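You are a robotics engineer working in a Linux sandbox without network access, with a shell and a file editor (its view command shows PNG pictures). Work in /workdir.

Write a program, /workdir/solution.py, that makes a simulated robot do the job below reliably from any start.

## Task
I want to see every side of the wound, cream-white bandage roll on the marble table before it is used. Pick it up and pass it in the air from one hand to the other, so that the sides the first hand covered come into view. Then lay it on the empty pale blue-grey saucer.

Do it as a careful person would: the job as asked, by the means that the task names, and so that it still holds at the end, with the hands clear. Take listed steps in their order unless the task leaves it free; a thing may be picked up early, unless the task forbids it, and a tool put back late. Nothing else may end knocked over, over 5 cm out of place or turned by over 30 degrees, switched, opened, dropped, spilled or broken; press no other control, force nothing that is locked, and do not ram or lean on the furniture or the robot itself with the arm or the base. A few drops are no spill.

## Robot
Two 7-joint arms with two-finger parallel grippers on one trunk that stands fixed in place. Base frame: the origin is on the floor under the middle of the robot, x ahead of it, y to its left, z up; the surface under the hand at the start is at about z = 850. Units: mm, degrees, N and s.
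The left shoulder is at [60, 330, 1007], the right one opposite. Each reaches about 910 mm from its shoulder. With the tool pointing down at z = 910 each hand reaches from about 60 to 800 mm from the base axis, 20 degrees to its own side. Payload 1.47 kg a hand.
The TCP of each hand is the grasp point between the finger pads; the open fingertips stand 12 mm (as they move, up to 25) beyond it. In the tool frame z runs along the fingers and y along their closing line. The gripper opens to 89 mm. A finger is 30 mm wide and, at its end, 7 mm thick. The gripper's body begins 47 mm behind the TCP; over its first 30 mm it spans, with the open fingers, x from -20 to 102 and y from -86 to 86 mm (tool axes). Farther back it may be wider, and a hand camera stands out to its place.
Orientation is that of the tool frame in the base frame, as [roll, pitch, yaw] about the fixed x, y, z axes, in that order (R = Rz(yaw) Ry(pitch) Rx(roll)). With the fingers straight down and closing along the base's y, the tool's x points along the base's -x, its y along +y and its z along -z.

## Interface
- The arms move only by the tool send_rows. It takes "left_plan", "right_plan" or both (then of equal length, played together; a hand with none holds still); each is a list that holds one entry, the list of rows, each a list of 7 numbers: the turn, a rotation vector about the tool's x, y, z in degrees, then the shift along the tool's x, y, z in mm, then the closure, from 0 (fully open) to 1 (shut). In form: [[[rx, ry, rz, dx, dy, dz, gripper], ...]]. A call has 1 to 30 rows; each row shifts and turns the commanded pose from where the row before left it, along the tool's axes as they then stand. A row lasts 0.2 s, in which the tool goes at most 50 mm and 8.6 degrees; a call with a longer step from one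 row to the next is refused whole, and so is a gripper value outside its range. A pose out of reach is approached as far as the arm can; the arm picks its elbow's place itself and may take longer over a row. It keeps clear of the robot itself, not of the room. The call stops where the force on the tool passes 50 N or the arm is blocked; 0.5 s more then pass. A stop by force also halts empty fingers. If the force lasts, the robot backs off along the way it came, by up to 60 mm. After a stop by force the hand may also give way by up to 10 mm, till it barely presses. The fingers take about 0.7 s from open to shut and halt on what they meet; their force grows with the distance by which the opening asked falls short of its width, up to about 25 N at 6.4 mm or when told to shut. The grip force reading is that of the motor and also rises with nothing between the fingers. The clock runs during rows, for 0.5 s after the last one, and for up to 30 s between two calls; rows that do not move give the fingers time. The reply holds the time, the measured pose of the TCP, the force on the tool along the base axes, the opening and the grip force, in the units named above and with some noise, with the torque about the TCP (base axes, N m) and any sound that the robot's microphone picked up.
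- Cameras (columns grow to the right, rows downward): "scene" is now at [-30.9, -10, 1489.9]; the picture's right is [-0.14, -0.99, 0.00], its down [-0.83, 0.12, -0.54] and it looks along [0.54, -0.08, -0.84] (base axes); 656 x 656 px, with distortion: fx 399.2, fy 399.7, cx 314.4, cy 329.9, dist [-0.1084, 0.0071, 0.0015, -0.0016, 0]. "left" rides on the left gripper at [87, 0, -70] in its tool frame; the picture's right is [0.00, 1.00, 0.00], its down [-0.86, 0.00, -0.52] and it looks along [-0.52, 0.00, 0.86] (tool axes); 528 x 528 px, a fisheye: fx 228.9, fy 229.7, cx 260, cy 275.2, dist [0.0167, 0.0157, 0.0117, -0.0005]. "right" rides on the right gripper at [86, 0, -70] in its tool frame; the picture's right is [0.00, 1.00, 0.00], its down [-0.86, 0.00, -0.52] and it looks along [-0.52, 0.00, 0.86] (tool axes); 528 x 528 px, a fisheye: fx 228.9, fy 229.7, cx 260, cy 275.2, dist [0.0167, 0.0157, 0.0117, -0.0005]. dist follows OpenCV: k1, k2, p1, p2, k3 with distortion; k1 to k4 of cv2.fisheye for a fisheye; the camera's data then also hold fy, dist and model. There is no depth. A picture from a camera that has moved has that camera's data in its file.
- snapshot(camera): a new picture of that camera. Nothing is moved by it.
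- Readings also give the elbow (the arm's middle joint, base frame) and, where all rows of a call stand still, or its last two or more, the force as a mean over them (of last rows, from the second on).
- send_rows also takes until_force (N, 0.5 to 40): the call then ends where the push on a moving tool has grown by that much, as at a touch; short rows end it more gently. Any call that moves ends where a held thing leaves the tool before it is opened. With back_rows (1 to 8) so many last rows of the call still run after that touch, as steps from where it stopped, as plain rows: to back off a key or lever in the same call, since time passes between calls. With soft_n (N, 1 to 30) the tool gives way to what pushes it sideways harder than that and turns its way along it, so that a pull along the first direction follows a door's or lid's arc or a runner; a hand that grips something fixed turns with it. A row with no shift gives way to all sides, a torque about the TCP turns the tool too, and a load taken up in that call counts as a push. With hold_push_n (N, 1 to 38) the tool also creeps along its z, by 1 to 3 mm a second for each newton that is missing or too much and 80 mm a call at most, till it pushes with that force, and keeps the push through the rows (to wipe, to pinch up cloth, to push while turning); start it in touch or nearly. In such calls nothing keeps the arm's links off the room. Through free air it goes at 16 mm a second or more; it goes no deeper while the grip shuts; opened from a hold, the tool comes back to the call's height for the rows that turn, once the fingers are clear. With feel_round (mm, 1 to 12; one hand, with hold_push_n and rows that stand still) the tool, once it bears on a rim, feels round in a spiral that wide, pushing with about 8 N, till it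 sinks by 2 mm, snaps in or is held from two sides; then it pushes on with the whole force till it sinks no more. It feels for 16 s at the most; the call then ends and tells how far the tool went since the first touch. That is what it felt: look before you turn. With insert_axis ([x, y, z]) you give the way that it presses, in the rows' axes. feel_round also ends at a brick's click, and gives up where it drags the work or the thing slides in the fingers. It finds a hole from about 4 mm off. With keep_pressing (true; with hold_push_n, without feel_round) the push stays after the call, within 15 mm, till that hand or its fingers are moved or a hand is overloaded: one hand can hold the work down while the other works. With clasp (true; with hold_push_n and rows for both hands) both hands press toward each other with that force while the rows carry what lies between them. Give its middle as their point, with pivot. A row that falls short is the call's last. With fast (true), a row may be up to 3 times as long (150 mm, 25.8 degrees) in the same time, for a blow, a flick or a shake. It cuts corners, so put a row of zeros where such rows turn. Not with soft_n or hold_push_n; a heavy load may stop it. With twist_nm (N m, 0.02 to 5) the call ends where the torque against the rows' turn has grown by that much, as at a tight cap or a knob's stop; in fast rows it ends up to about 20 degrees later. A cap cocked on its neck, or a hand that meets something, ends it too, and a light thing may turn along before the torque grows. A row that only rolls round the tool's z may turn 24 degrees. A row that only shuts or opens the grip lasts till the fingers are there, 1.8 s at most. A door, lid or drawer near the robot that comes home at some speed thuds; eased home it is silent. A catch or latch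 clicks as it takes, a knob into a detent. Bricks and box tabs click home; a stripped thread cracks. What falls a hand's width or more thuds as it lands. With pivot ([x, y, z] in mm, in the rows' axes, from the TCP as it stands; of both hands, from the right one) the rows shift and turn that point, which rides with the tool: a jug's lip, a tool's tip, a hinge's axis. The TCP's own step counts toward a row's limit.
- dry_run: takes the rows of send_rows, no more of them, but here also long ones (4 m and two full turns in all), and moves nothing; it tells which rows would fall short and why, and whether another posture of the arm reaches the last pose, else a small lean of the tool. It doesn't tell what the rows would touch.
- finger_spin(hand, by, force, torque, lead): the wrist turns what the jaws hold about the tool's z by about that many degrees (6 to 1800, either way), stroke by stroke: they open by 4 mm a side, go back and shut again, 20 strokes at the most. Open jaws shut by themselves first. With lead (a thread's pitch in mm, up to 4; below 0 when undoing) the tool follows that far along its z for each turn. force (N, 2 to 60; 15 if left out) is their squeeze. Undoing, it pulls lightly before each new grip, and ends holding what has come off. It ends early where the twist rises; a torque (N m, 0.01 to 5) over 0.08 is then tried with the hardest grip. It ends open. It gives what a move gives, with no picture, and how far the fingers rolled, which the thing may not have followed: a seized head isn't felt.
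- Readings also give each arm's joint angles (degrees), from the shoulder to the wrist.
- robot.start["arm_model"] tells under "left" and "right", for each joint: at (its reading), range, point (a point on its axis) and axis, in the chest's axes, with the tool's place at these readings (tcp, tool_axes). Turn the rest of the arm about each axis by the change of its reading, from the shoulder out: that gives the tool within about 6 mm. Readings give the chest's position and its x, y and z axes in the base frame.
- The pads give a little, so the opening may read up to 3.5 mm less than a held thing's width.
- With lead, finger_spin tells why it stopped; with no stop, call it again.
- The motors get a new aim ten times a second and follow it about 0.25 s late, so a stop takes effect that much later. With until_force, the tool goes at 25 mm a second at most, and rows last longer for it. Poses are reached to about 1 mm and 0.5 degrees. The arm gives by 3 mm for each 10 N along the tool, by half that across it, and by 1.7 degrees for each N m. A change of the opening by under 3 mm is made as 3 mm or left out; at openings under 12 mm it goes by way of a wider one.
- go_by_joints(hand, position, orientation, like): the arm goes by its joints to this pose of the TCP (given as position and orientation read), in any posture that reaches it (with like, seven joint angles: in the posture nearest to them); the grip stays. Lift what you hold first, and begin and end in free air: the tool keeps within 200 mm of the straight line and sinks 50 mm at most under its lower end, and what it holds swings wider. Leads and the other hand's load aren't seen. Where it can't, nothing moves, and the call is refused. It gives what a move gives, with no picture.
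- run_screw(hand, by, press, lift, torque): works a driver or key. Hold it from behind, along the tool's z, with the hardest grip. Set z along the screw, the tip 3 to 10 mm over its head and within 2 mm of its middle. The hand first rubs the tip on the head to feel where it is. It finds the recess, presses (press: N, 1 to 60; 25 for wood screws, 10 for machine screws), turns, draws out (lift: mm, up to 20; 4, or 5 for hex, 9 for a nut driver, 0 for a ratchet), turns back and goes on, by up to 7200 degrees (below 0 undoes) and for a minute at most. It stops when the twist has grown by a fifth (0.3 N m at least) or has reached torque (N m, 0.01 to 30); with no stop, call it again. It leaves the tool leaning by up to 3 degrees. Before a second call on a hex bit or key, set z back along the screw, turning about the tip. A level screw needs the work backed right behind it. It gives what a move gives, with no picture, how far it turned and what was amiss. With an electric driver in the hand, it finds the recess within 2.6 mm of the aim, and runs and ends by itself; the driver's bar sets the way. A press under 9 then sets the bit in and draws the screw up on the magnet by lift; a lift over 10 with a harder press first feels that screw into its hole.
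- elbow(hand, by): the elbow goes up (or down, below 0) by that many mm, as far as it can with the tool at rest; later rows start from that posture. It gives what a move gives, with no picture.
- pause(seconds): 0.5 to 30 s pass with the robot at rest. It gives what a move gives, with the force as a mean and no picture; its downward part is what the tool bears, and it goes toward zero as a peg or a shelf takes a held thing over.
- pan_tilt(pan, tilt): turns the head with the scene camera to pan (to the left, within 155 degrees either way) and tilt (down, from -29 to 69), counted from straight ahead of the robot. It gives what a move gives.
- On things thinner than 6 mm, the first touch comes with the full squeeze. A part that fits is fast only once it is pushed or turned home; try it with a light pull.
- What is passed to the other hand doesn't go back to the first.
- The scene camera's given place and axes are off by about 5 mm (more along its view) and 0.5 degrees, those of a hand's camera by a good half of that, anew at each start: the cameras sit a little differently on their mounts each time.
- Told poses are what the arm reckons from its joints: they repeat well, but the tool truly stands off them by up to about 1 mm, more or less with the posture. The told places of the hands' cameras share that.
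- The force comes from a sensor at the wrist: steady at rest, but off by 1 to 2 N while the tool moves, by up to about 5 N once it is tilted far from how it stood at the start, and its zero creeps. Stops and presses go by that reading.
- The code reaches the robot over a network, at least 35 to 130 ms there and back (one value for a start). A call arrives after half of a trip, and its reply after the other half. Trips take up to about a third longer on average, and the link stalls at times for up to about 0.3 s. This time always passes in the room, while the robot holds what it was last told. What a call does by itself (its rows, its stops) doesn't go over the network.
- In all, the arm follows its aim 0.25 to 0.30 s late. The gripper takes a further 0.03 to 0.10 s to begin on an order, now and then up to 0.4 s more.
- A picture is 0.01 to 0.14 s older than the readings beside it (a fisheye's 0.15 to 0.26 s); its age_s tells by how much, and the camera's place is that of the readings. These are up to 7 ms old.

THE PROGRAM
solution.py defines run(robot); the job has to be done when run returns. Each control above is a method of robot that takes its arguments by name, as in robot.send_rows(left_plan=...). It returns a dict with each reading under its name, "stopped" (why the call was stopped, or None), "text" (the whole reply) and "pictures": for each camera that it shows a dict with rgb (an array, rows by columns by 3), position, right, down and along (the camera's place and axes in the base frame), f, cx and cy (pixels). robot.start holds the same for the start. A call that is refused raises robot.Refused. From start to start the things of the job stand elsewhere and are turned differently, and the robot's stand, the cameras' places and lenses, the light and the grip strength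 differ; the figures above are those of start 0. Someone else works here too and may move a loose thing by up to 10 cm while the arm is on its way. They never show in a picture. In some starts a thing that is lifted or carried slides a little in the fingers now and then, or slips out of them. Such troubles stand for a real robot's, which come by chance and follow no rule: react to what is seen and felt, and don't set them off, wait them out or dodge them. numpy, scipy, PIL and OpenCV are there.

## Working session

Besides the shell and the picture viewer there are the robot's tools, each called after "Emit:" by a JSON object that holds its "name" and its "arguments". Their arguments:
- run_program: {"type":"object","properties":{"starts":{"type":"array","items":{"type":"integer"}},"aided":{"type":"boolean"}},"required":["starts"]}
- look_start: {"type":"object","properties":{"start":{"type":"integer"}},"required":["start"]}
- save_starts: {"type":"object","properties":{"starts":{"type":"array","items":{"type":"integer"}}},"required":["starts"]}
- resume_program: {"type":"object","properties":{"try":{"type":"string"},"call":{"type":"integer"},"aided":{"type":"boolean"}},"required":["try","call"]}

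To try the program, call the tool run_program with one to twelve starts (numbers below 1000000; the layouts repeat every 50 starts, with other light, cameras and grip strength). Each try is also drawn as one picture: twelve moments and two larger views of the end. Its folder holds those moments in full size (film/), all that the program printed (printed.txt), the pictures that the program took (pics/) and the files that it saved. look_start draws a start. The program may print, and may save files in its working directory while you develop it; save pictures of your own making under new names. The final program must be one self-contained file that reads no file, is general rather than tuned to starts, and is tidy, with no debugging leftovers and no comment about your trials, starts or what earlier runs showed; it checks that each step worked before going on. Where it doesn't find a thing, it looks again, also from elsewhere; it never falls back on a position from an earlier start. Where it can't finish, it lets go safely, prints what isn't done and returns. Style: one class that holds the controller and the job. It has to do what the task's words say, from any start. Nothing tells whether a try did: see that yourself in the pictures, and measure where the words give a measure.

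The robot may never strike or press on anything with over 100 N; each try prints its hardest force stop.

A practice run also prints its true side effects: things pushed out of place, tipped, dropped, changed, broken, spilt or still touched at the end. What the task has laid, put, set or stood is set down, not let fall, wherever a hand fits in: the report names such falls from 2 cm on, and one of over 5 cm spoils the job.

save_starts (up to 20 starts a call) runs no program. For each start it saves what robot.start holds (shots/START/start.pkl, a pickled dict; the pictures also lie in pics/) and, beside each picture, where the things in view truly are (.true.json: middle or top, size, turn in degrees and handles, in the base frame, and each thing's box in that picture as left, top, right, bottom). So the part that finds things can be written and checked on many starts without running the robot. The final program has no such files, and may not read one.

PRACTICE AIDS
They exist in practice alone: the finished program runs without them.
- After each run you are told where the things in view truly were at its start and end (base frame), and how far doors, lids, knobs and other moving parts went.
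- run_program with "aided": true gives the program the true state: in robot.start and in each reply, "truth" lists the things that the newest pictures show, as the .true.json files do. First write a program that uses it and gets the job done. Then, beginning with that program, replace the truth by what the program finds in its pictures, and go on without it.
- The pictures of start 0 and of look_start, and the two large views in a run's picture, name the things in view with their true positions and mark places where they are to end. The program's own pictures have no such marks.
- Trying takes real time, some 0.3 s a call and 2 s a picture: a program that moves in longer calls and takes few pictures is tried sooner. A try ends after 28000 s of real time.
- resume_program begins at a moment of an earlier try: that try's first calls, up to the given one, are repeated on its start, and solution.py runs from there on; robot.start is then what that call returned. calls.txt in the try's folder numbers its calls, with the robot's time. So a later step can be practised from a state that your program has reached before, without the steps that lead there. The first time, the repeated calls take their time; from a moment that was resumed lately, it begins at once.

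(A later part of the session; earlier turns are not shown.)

Emit:
{"name": "run_program", "arguments": {"starts": [20,21,22,23,24,25,26,27,28,29]}}

```text
start 20: the program ran to its end; ended at 90 s after 58 calls; force stops 0; side effects: none; picture: runs/013_start20/film.png
truly, at the start (base frame, mm): bandage roll middle [209.0, 410.0, 873.0], turned -179.0 degrees; salad saucer middle [344.0, -56.0, 860.0], turned -88.0 degrees; brass mortar middle [560.0, -10.0, 901.0], turned 90.0 degrees; brass pestle middle [487.0, -115.0, 869.0], turned 0.0 degrees; espresso cup middle [520.0, 190.0, 879.0], turned 90.0 degrees; almond cup middle [530.0, 280.0, 900.0], turned 90.0 degrees; green olive middle [572.0, -214.0, 863.0], turned 47.0 degrees; green olive middle [565.0, -241.0, 863.0], turned 144.0 degrees; green olive middle [608.0, -218.0, 863.0], turned 4.0 degrees; olive dish middle [590.0, -235.0, 858.0], turned 90.0 degrees; green olive middle [602.0, -244.0, 863.0], turned -56.0 degrees; green olive middle [585.0, -264.0, 863.0], turned -164.0 degrees; olive pitter plunger middle [800.0, -140.0, 1023.0], slid to -0.0 (shut 0.0, open 44.0)
truly, at the end (base frame, mm): bandage roll middle [344.0, -56.0, 883.0], turned -135.0 degrees; salad saucer middle [344.0, -56.0, 860.0], turned -88.0 degrees; blue thread reel middle [300.0, 404.0, 870.0], turned 90.0 degrees; almond cup middle [530.0, 280.0, 900.0], turned 90.0 degrees; espresso cup middle [520.0, 190.0, 879.0], turned 90.0 degrees; brass pestle middle [487.0, -115.0, 869.0], turned 0.0 degrees; walnut middle [542.0, -349.0, 868.0], turned 60.0 degrees; green olive middle [565.0, -241.0, 863.0], turned 144.0 degrees; green olive middle [572.0, -214.0, 863.0], turned 47.0 degrees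; green olive middle [585.0, -264.0, 863.0], turned -164.0 degrees; walnut middle [572.0, -381.0, 868.0], turned -129.0 degrees; olive dish middle [590.0, -235.0, 858.0], turned 90.0 degrees; green olive middle [602.0, -244.0, 863.0], turned -56.0 degrees; walnut dish middle [570.0, -380.0, 858.0], turned 90.0 degrees; walnut middle [595.0, -349.0, 868.0], turned 165.0 degrees; green olive middle [608.0, -218.0, 863.0], turned 4.0 degrees
truly, parts that move: olive pitter plunger slides from 0 (shut) to 44 (open) mm: -0 at the start, -0 to -0 on the way, -0 at the end
The roll was passed from hand to hand, shown and laid on the saucer.

start 21: the program ran to its end; ended at 89 s after 58 calls; force stops 0; side effects: none; picture: runs/013_start21/film.png
truly, at the start (base frame, mm): bandage roll middle [317.0, -51.0, 873.0], turned -179.0 degrees; salad saucer middle [436.0, -442.0, 860.0], turned -97.0 degrees; brass pestle middle [537.0, -15.0, 869.0], turned 0.0 degrees; green olive middle [622.0, -114.0, 863.0], turned 47.0 degrees; brass mortar middle [610.0, 90.0, 901.0], turned 90.0 degrees; green olive middle [615.0, -141.0, 863.0], turned 144.0 degrees; blue thread reel middle [350.0, 203.0, 870.0], turned 90.0 degrees; green olive middle [635.0, -164.0, 863.0], turned -164.0 degrees; olive dish middle [640.0, -135.0, 858.0], turned 90.0 degrees; walnut middle [591.0, -249.0, 868.0], turned 60.0 degrees; green olive middle [658.0, -118.0, 863.0], turned 4.0 degrees; green olive middle [652.0, -144.0, 863.0], turned -56.0 degrees; walnut middle [645.0, -249.0, 868.0], turned 165.0 degrees; walnut middle [622.0, -281.0, 868.0], turned -129.0 degrees; orange half middle [595.0, -525.0, 868.0], turned 84.0 degrees; walnut dish middle [620.0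, -280.0, 858.0], turned 90.0 degrees
truly, at the end (base frame, mm): bandage roll middle [437.0, -440.0, 884.0], turned -150.0 degrees; salad saucer middle [436.0, -442.0, 860.0], turned -97.0 degrees; blue thread reel middle [350.0, 203.0, 870.0], turned 90.0 degrees; espresso cup middle [570.0, 290.0, 879.0], turned 90.0 degrees; almond cup middle [580.0, 380.0, 900.0], turned 90.0 degrees; walnut middle [591.0, -249.0, 868.0], turned 60.0 degrees; walnut middle [622.0, -281.0, 868.0], turned -129.0 degrees; walnut dish middle [620.0, -280.0, 858.0], turned 90.0 degrees; walnut middle [625.0, -321.0, 868.0], turned -176.0 degrees; brass mortar middle [610.0, 90.0, 901.0], turned 90.0 degrees; brass pestle middle [537.0, -15.0, 869.0], turned 0.0 degrees; green olive middle [615.0, -141.0, 863.0], turned 144.0 degrees; walnut middle [645.0, -249.0, 868.0], turned 165.0 degrees; green olive middle [635.0, -164.0, 863.0], turned -164.0 degrees; green olive middle [622.0, -114.0, 863.0], turned 47.0 degrees; walnut middle [660.0, -287.0, 868.0], turned -128.0 degrees
The roll was passed from hand to hand, shown and laid on the saucer.

start 22: the program ran to its end; ended at 93 s after 58 calls; force stops 0; side effects: none; picture: runs/013_start22/film.png
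truly, at the start (base frame, mm): bandage roll middle [404.0, 69.0, 873.0], turned -125.0 degrees; salad saucer middle [317.0, -384.0, 860.0], turned 178.0 degrees; brass pestle middle [487.0, -65.0, 869.0], turned 0.0 degrees; brass mortar middle [560.0, 40.0, 901.0], turned 90.0 degrees; blue thread reel middle [300.0, 133.0, 870.0], turned 90.0 degrees; green olive middle [572.0, -165.0, 863.0], turned 47.0 degrees; water glass middle [600.0, -460.0, 903.0], turned 90.0 degrees; green olive middle [564.0, -191.0, 863.0], turned 144.0 degrees; walnut middle [575.0, -371.0, 868.0], turned -176.0 degrees; orange half middle [545.0, -575.0, 868.0], turned 83.0 degrees; walnut middle [541.0, -299.0, 868.0], turned 60.0 degrees; green olive middle [608.0, -169.0, 863.0], turned 4.0 degrees; olive dish middle [590.0, -185.0, 858.0], turned 90.0 degrees; walnut middle [572.0, -331.0, 868.0], turned -129.0 degrees; espresso cup middle [520.0, 240.0, 879.0], turned 90.0 degrees; green olive middle [602.0, -194.0, 863.0], turned -56.0 degrees
truly, at the end (base frame, mm): bandage roll middle [318.0, -384.0, 884.0], turned -29.0 degrees; salad saucer middle [317.0, -384.0, 860.0], turned 178.0 degrees; blue thread reel middle [300.0, 133.0, 870.0], turned 90.0 degrees; espresso cup middle [520.0, 240.0, 879.0], turned 90.0 degrees; almond cup middle [530.0, 330.0, 900.0], turned 90.0 degrees; walnut middle [541.0, -299.0, 868.0], turned 60.0 degrees; brass pestle middle [487.0, -65.0, 869.0], turned 0.0 degrees; green olive middle [564.0, -191.0, 863.0], turned 144.0 degrees; walnut middle [572.0, -331.0, 868.0], turned -129.0 degrees; walnut dish middle [570.0, -330.0, 858.0], turned 90.0 degrees; green olive middle [584.0, -214.0, 863.0], turned -164.0 degrees; green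 olive middle [572.0, -165.0, 863.0], turned 47.0 degrees; walnut middle [595.0, -299.0, 868.0], turned 165.0 degrees; walnut middle [575.0, -371.0, 868.0], turned -176.0 degrees; olive dish middle [590.0, -185.0, 858.0], turned 90.0 degrees; green olive middle [602.0, -194.0, 863.0], turned -56.0 degrees
The roll was passed from hand to hand, shown and laid on the saucer.

start 23: the program ran to its end; ended at 94 s after 58 calls; force stops 0; side effects: none; picture: runs/013_start23/film.png
truly, at the start (base frame, mm): bandage roll middle [370.0, 58.0, 873.0], turned -79.0 degrees; salad saucer middle [333.0, -369.0, 860.0], turned 105.0 degrees; water glass middle [600.0, -460.0, 903.0], turned 90.0 degrees; orange half middle [545.0, -575.0, 868.0], turned 84.0 degrees; walnut middle [575.0, -371.0, 868.0], turned -176.0 degrees; orange half middle [543.0, -659.0, 868.0], turned 85.0 degrees; walnut middle [572.0, -331.0, 868.0], turned -129.0 degrees; walnut middle [541.0, -299.0, 868.0], turned 60.0 degrees; brass pestle middle [487.0, -65.0, 869.0], turned 0.0 degrees; orange half middle [630.0, -574.0, 868.0], turned 88.0 degrees; walnut dish middle [570.0, -330.0, 858.0], turned 90.0 degrees; blue thread reel middle [300.0, 150.0, 870.0], turned 90.0 degrees; walnut middle [610.0, -337.0, 868.0], turned -128.0 degrees; orange middle [501.0, -750.0, 886.0]; walnut middle [595.0, -299.0, 868.0], turned 165.0 degrees; brass mortar middle [560.0, 40.0, 901.0], turned 90.0 degrees
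truly, at the end (base frame, mm): bandage roll middle [333.0, -369.0, 884.0], turned 60.0 degrees; salad saucer middle [333.0, -369.0, 860.0], turned 105.0 degrees; blue thread reel middle [300.0, 150.0, 870.0], turned 90.0 degrees; espresso cup middle [520.0, 240.0, 879.0], turned 90.0 degrees; almond cup middle [530.0, 330.0, 900.0], turned 90.0 degrees; walnut middle [541.0, -299.0, 868.0], turned 60.0 degrees; brass pestle middle [487.0, -65.0, 869.0], turned 0.0 degrees; green olive middle [565.0, -191.0, 863.0], turned 144.0 degrees; walnut middle [572.0, -331.0, 868.0], turned -129.0 degrees; walnut dish middle [570.0, -330.0, 858.0], turned 90.0 degrees; green olive middle [585.0, -214.0, 863.0], turned -164.0 degrees; green olive middle [572.0, -164.0, 863.0], turned 47.0 degrees; walnut middle [595.0, -299.0, 868.0], turned 165.0 degrees; walnut middle [575.0, -371.0, 868.0], turned -176.0 degrees; olive dish middle [590.0, -185.0, 858.0], turned 90.0 degrees; green olive middle [602.0, -194.0, 863.0], turned -56.0 degrees
The roll was passed from hand to hand, shown and laid on the saucer.

start 24: the program ran to its end; ended at 87 s after 58 calls; force stops 0; side effects: none; picture: runs/013_start24/film.png
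truly, at the start (base frame, mm): bandage roll middle [248.0, 171.0, 873.0], turned -52.0 degrees; salad saucer middle [231.0, -89.0, 860.0], turned 52.0 degrees; brass pestle middle [487.0, -15.0, 869.0], turned 0.0 degrees; espresso cup middle [520.0, 290.0, 879.0], turned 90.0 degrees; green olive middle [564.0, -141.0, 863.0], turned 144.0 degrees; green olive middle [572.0, -115.0, 863.0], turned 47.0 degrees; brass mortar middle [560.0, 90.0, 901.0], turned 90.0 degrees; walnut middle [541.0, -249.0, 868.0], turned 60.0 degrees; green olive middle [584.0, -164.0, 863.0], turned -164.0 degrees; olive dish middle [590.0, -135.0, 858.0], turned 90.0 degrees; green olive middle [602.0, -144.0, 863.0], turned -56.0 degrees; green olive middle [608.0, -119.0, 863.0], turned 4.0 degrees; almond cup middle [530.0, 380.0, 900.0], turned 90.0 degrees; walnut middle [572.0, -281.0, 868.0], turned -129.0 degrees; walnut middle [595.0, -249.0, 868.0], turned 165.0 degrees; walnut dish middle [570.0, -280.0, 858.0], turned 90.0 degrees
truly, at the end (base frame, mm): bandage roll middle [230.0, -89.0, 884.0], turned 105.0 degrees; salad saucer middle [231.0, -89.0, 860.0], turned 52.0 degrees; espresso cup middle [520.0, 290.0, 879.0], turned 90.0 degrees; almond cup middle [530.0, 380.0, 900.0], turned 90.0 degrees; walnut middle [541.0, -249.0, 868.0], turned 60.0 degrees; walnut middle [572.0, -281.0, 868.0], turned -129.0 degrees; walnut middle [575.0, -321.0, 868.0], turned -176.0 degrees; walnut dish middle [570.0, -280.0, 858.0], turned 90.0 degrees; brass mortar middle [560.0, 90.0, 901.0], turned 90.0 degrees; walnut middle [595.0, -249.0, 868.0], turned 165.0 degrees; green olive middle [564.0, -141.0, 863.0], turned 144.0 degrees; blue thread reel middle [300.0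, 530.0, 870.0], turned 90.0 degrees; green olive middle [584.0, -164.0, 863.0], turned -164.0 degrees; brass pestle middle [487.0, -15.0, 869.0], turned 0.0 degrees; walnut middle [610.0, -287.0, 868.0], turned -128.0 degrees; green olive middle [572.0, -115.0, 863.0], turned 47.0 degrees
The roll was passed from hand to hand, shown and laid on the saucer.

start 25: the program ran to its end; ended at 82 s after 58 calls; force stops 0; side effects: none; picture: runs/013_start25/film.png
truly, at the start (base frame, mm): bandage roll middle [204.0, 124.0, 873.0], turned -45.0 degrees; salad saucer middle [345.0, -180.0, 860.0], turned 90.0 degrees; brass mortar middle [560.0, 40.0, 901.0], turned 90.0 degrees; espresso cup middle [520.0, 240.0, 879.0], turned 90.0 degrees; walnut middle [541.0, -299.0, 868.0], turned 60.0 degrees; brass pestle middle [487.0, -65.0, 869.0], turned 0.0 degrees; green olive middle [565.0, -191.0, 863.0], turned 144.0 degrees; walnut middle [572.0, -331.0, 868.0], turned -129.0 degrees; green olive middle [585.0, -214.0, 863.0], turned -164.0 degrees; walnut middle [595.0, -299.0, 868.0], turned 165.0 degrees; green olive middle [572.0, -164.0, 863.0], turned 47.0 degrees; almond cup middle [530.0, 330.0, 900.0], turned 90.0 degrees; walnut dish middle [570.0, -330.0, 858.0], turned 90.0 degrees; walnut middle [575.0, -371.0, 868.0], turned -176.0 degrees; green olive middle [602.0, -194.0, 863.0], turned -56.0 degrees; olive dish middle [590.0, -185.0, 858.0], turned 90.0 degrees
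truly, at the end (base frame, mm): bandage roll middle [344.0, -179.0, 884.0], turned 75.0 degrees; salad saucer middle [345.0, -180.0, 860.0], turned 90.0 degrees; blue thread reel middle [300.0, 424.0, 870.0], turned 90.0 degrees; espresso cup middle [520.0, 240.0, 879.0], turned 90.0 degrees; almond cup middle [530.0, 330.0, 900.0], turned 90.0 degrees; walnut middle [541.0, -299.0, 868.0], turned 60.0 degrees; brass pestle middle [487.0, -65.0, 869.0], turned 0.0 degrees; green olive middle [565.0, -191.0, 863.0], turned 144.0 degrees; walnut middle [572.0, -331.0, 868.0], turned -129.0 degrees; walnut dish middle [570.0, -330.0, 858.0], turned 90.0 degrees; green olive middle [585.0, -214.0, 863.0], turned -164.0 degrees; green olive middle [572.0, -164.0, 863.0], turned 47.0 degrees; walnut middle [595.0, -299.0, 868.0], turned 165.0 degrees; walnut middle [575.0, -371.0, 868.0], turned -176.0 degrees; olive dish middle [590.0, -185.0, 858.0], turned 90.0 degrees; green olive middle [602.0, -194.0, 863.0], turned -56.0 degrees
The roll was passed from hand to hand, shown and laid on the saucer.

start 26: the program ran to its end; ended at 89 s after 58 calls; force stops 0; side effects: none; picture: runs/013_start26/film.png
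truly, at the start (base frame, mm): bandage roll middle [343.0, 29.0, 873.0], turned 39.0 degrees; salad saucer middle [277.0, -262.0, 860.0], turned 13.0 degrees; brass pestle middle [537.0, -15.0, 869.0], turned 0.0 degrees; walnut middle [591.0, -249.0, 868.0], turned 60.0 degrees; walnut middle [622.0, -281.0, 868.0], turned -129.0 degrees; walnut middle [625.0, -321.0, 868.0], turned -176.0 degrees; brass mortar middle [610.0, 90.0, 901.0], turned 90.0 degrees; walnut dish middle [620.0, -280.0, 858.0], turned 90.0 degrees; water glass middle [650.0, -410.0, 903.0], turned 90.0 degrees; walnut middle [645.0, -249.0, 868.0], turned 165.0 degrees; walnut middle [660.0, -287.0, 868.0], turned -128.0 degrees; green olive middle [615.0, -141.0, 863.0], turned 144.0 degrees; green olive middle [635.0, -164.0, 863.0], turned -164.0 degrees; orange half middle [595.0, -525.0, 868.0], turned 84.0 degrees; green olive middle [622.0, -114.0, 863.0], turned 47.0 degrees; green olive middle [652.0, -144.0, 863.0], turned -56.0 degrees
truly, at the end (base frame, mm): bandage roll middle [277.0, -263.0, 884.0], turned 75.0 degrees; salad saucer middle [277.0, -262.0, 860.0], turned 13.0 degrees; blue thread reel middle [350.0, 390.0, 870.0], turned 90.0 degrees; espresso cup middle [570.0, 290.0, 879.0], turned 90.0 degrees; almond cup middle [580.0, 380.0, 900.0], turned 90.0 degrees; walnut middle [591.0, -249.0, 868.0], turned 60.0 degrees; walnut middle [622.0, -281.0, 868.0], turned -129.0 degrees; walnut dish middle [620.0, -280.0, 858.0], turned 90.0 degrees; walnut middle [625.0, -321.0, 868.0], turned -176.0 degrees; brass mortar middle [610.0, 90.0, 901.0], turned 90.0 degrees; brass pestle middle [537.0, -15.0, 869.0], turned 0.0 degrees; green olive middle [615.0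, -141.0, 863.0], turned 144.0 degrees; walnut middle [645.0, -249.0, 868.0], turned 165.0 degrees; green olive middle [635.0, -164.0, 863.0], turned -164.0 degrees; green olive middle [622.0, -114.0, 863.0], turned 47.0 degrees; walnut middle [660.0, -287.0, 868.0], turned -128.0 degrees
The roll was passed from hand to hand, shown and laid on the saucer.

start 27: the program ran to its end; ended at 96 s after 58 calls; force stops 0; side effects: none; picture: runs/013_start27/film.png
truly, at the start (base frame, mm): bandage roll middle [282.0, 607.0, 873.0], turned 61.0 degrees; salad saucer middle [428.0, 90.0, 860.0], turned 93.0 degrees; brass pestle middle [537.0, -15.0, 869.0], turned 0.0 degrees; brass mortar middle [610.0, 90.0, 901.0], turned 90.0 degrees; blue thread reel middle [350.0, 540.0, 870.0], turned 90.0 degrees
truly, at the end (base frame, mm): bandage roll middle [428.0, 89.0, 884.0], turned 135.0 degrees; salad saucer middle [428.0, 90.0, 860.0], turned 93.0 degrees; espresso cup middle [570.0, 290.0, 879.0], turned 90.0 degrees; almond cup middle [580.0, 380.0, 900.0], turned 90.0 degrees; walnut middle [591.0, -249.0, 868.0], turned 60.0 degrees; blue thread reel middle [350.0, 540.0, 870.0], turned 90.0 degrees; walnut middle [622.0, -281.0, 868.0], turned -129.0 degrees; walnut dish middle [620.0, -280.0, 858.0], turned 90.0 degrees; walnut middle [625.0, -321.0, 868.0], turned -176.0 degrees; brass mortar middle [610.0, 90.0, 901.0], turned 90.0 degrees; brass pestle middle [537.0, -15.0, 869.0], turned 0.0 degrees; green olive middle [614.0, -141.0, 863.0], turned 144.0 degrees; walnut middle [645.0, -249.0, 868.0], turned 165.0 degrees; green olive middle [634.0, -164.0, 863.0], turned -164.0 degrees; green olive middle [622.0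, -115.0, 863.0], turned 47.0 degrees; walnut middle [660.0, -287.0, 868.0], turned -128.0 degrees
The roll was passed from hand to hand, shown and laid on the saucer.

start 28: the program ran to its end; ended at 87 s after 58 calls; force stops 0; side effects: none; picture: runs/013_start28/film.png
truly, at the start (base frame, mm): bandage roll middle [362.0, 226.0, 873.0], turned 84.0 degrees; salad saucer middle [310.0, -26.0, 860.0], turned -171.0 degrees; blue thread reel middle [350.0, 431.0, 870.0], turned 90.0 degrees; brass pestle middle [537.0, -65.0, 869.0], turned 0.0 degrees; almond cup middle [580.0, 330.0, 900.0], turned 90.0 degrees; brass mortar middle [610.0, 40.0, 901.0], turned 90.0 degrees; espresso cup middle [570.0, 240.0, 879.0], turned 90.0 degrees; green olive middle [622.0, -165.0, 863.0], turned 47.0 degrees; green olive middle [614.0, -191.0, 863.0], turned 144.0 degrees; green olive middle [658.0, -169.0, 863.0], turned 4.0 degrees; olive dish middle [640.0, -185.0, 858.0], turned 90.0 degrees; green olive middle [652.0, -194.0, 863.0], turned -56.0 degrees; green olive middle [634.0, -214.0, 863.0], turned -164.0 degrees; date middle [625.0, 460.0, 863.0], turned -43.0 degrees; walnut middle [591.0, -299.0, 868.0], turned 60.0 degrees; date middle [604.0, 501.0, 863.0], turned -97.0 degrees
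truly, at the end (base frame, mm): bandage roll middle [310.0, -26.0, 884.0], turned 105.0 degrees; salad saucer middle [310.0, -26.0, 860.0], turned -172.0 degrees; blue thread reel middle [350.0, 431.0, 870.0], turned 90.0 degrees; espresso cup middle [570.0, 240.0, 879.0], turned 90.0 degrees; almond cup middle [580.0, 330.0, 900.0], turned 90.0 degrees; walnut middle [591.0, -299.0, 868.0], turned 60.0 degrees; brass pestle middle [537.0, -65.0, 869.0], turned 0.0 degrees; green olive middle [614.0, -191.0, 863.0], turned 144.0 degrees; walnut middle [622.0, -331.0, 868.0], turned -129.0 degrees; walnut dish middle [620.0, -330.0, 858.0], turned 90.0 degrees; green olive middle [622.0, -165.0, 863.0], turned 47.0 degrees; green olive middle [634.0, -214.0, 863.0], turned -164.0 degrees; walnut middle [625.0, -371.0, 868.0], turned -176.0 degrees; walnut middle [645.0, -299.0, 868.0], turned 165.0 degrees; olive dish middle [640.0, -185.0, 858.0], turned 90.0 degrees; green olive middle [652.0, -194.0, 863.0], turned -56.0 degrees
The roll was passed from hand to hand, shown and laid on the saucer.

start 29: the program ran to its end; ended at 85 s after 58 calls; force stops 0; side effects: none; picture: runs/013_start29/film.png
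truly, at the start (base frame, mm): bandage roll middle [303.0, 305.0, 873.0], turned 132.0 degrees; salad saucer middle [247.0, -158.0, 860.0], turned 118.0 degrees; brass pestle middle [487.0, -65.0, 869.0], turned 0.0 degrees; brass mortar middle [560.0, 40.0, 901.0], turned 90.0 degrees; almond cup middle [530.0, 330.0, 900.0], turned 90.0 degrees; espresso cup middle [520.0, 240.0, 879.0], turned 90.0 degrees; blue thread reel middle [300.0, 443.0, 870.0], turned 90.0 degrees; green olive middle [572.0, -165.0, 863.0], turned 47.0 degrees; green olive middle [564.0, -191.0, 863.0], turned 144.0 degrees; green olive middle [608.0, -169.0, 863.0], turned 4.0 degrees; olive dish middle [590.0, -185.0, 858.0], turned 90.0 degrees; green olive middle [602.0, -194.0, 863.0], turned -56.0 degrees; green olive middle [584.0, -214.0, 863.0], turned -164.0 degrees; olive pitter plunger middle [800.0, -90.0, 1023.0], slid to -0.0 (shut 0.0, open 44.0); date middle [575.0, 460.0, 863.0], turned -43.0 degrees; walnut middle [541.0, -299.0, 868.0], turned 60.0 degrees
truly, at the end (base frame, mm): bandage roll middle [248.0, -157.0, 884.0], turned -90.0 degrees; salad saucer middle [247.0, -158.0, 860.0], turned 118.0 degrees; espresso cup middle [520.0, 240.0, 879.0], turned 90.0 degrees; almond cup middle [530.0, 330.0, 900.0], turned 90.0 degrees; blue thread reel middle [300.0, 443.0, 870.0], turned 90.0 degrees; walnut middle [541.0, -299.0, 868.0], turned 60.0 degrees; brass pestle middle [487.0, -65.0, 869.0], turned 0.0 degrees; green olive middle [564.0, -191.0, 863.0], turned 144.0 degrees; walnut middle [572.0, -331.0, 868.0], turned -129.0 degrees; walnut dish middle [570.0, -330.0, 858.0], turned 90.0 degrees; green olive middle [584.0, -214.0, 863.0], turned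 -164.0 degrees; green olive middle [572.0, -165.0, 863.0], turned 47.0 degrees; walnut middle [595.0, -299.0, 868.0], turned 165.0 degrees; walnut middle [575.0, -371.0, 868.0], turned -176.0 degrees; olive dish middle [590.0, -185.0, 858.0], turned 90.0 degrees; green olive middle [602.0, -194.0, 863.0], turned -56.0 degrees
truly, parts that move: olive pitter plunger slides from 0 (shut) to 44 (open) mm: -0 at the start, -0 to -0 on the way, -0 at the end
The roll was passed from hand to hand, shown and laid on the saucer.
```

View /workdir/runs/013_start27/film.png

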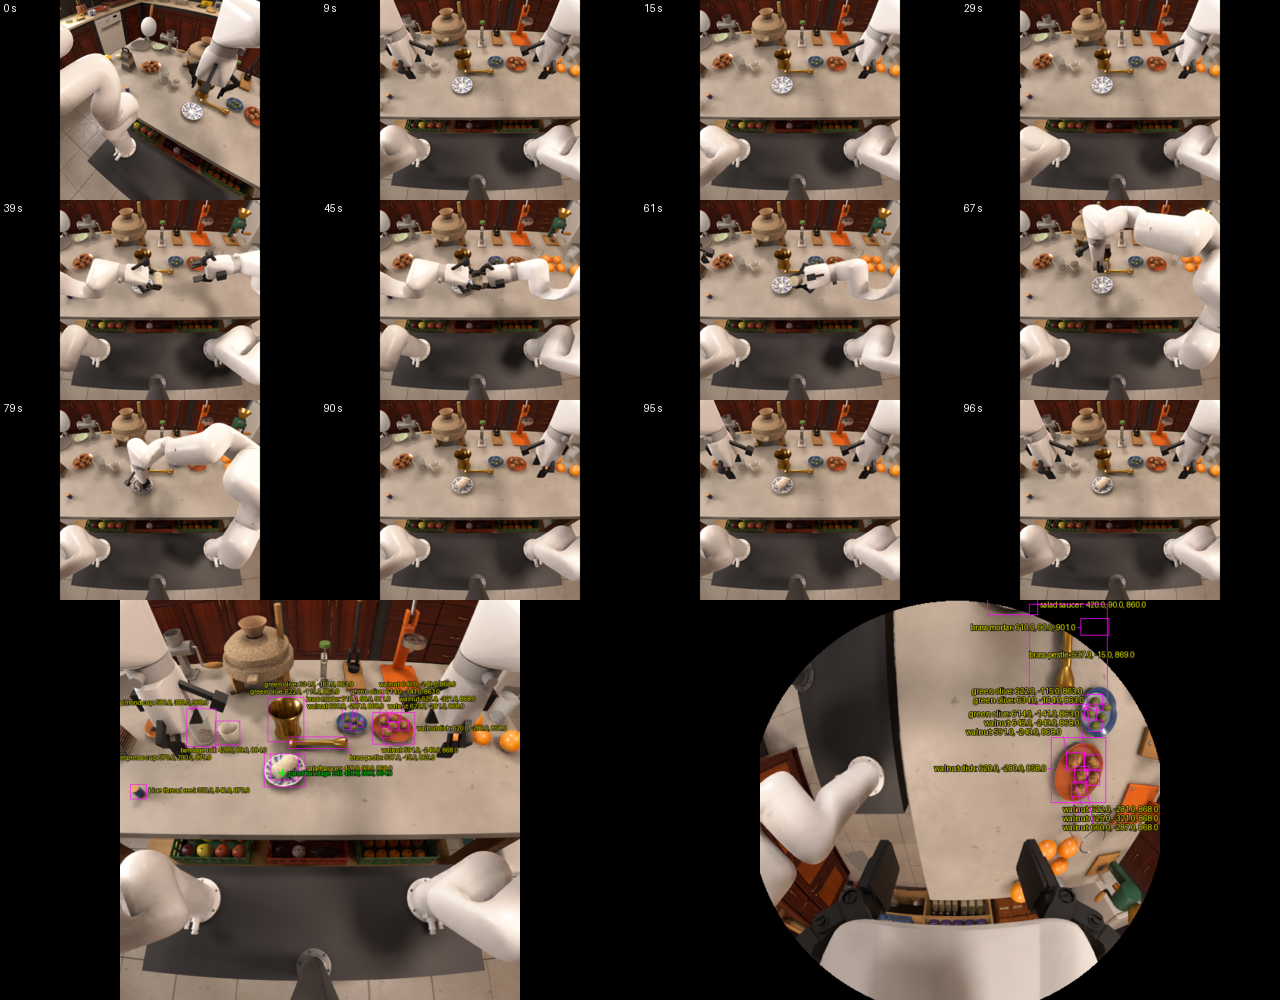

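```bash
cd /workdir; ls runs/013_start20/pics | head -40; cat runs/013_start2*/printed.txt | sort | uniq -c
```

```text
000_left.json
000_left.png
000_right.json
000_right.png
000_scene.json
000_scene.png
007_scene.json
007_scene.png
008_left.json
008_left.png
009_right.json
009_right.png
012_left.json
012_left.png
018_left.json
018_left.png
025_left.json
025_left.png
029_left.json
029_left.png
030_right.json
030_right.png
048_right.json
048_right.png
052_right.json
052_right.png
070_scene.json
070_scene.png
071_left.json
071_left.png
072_right.json
072_right.png
     10 The roll was passed from hand to hand, shown and laid on the saucer.
```

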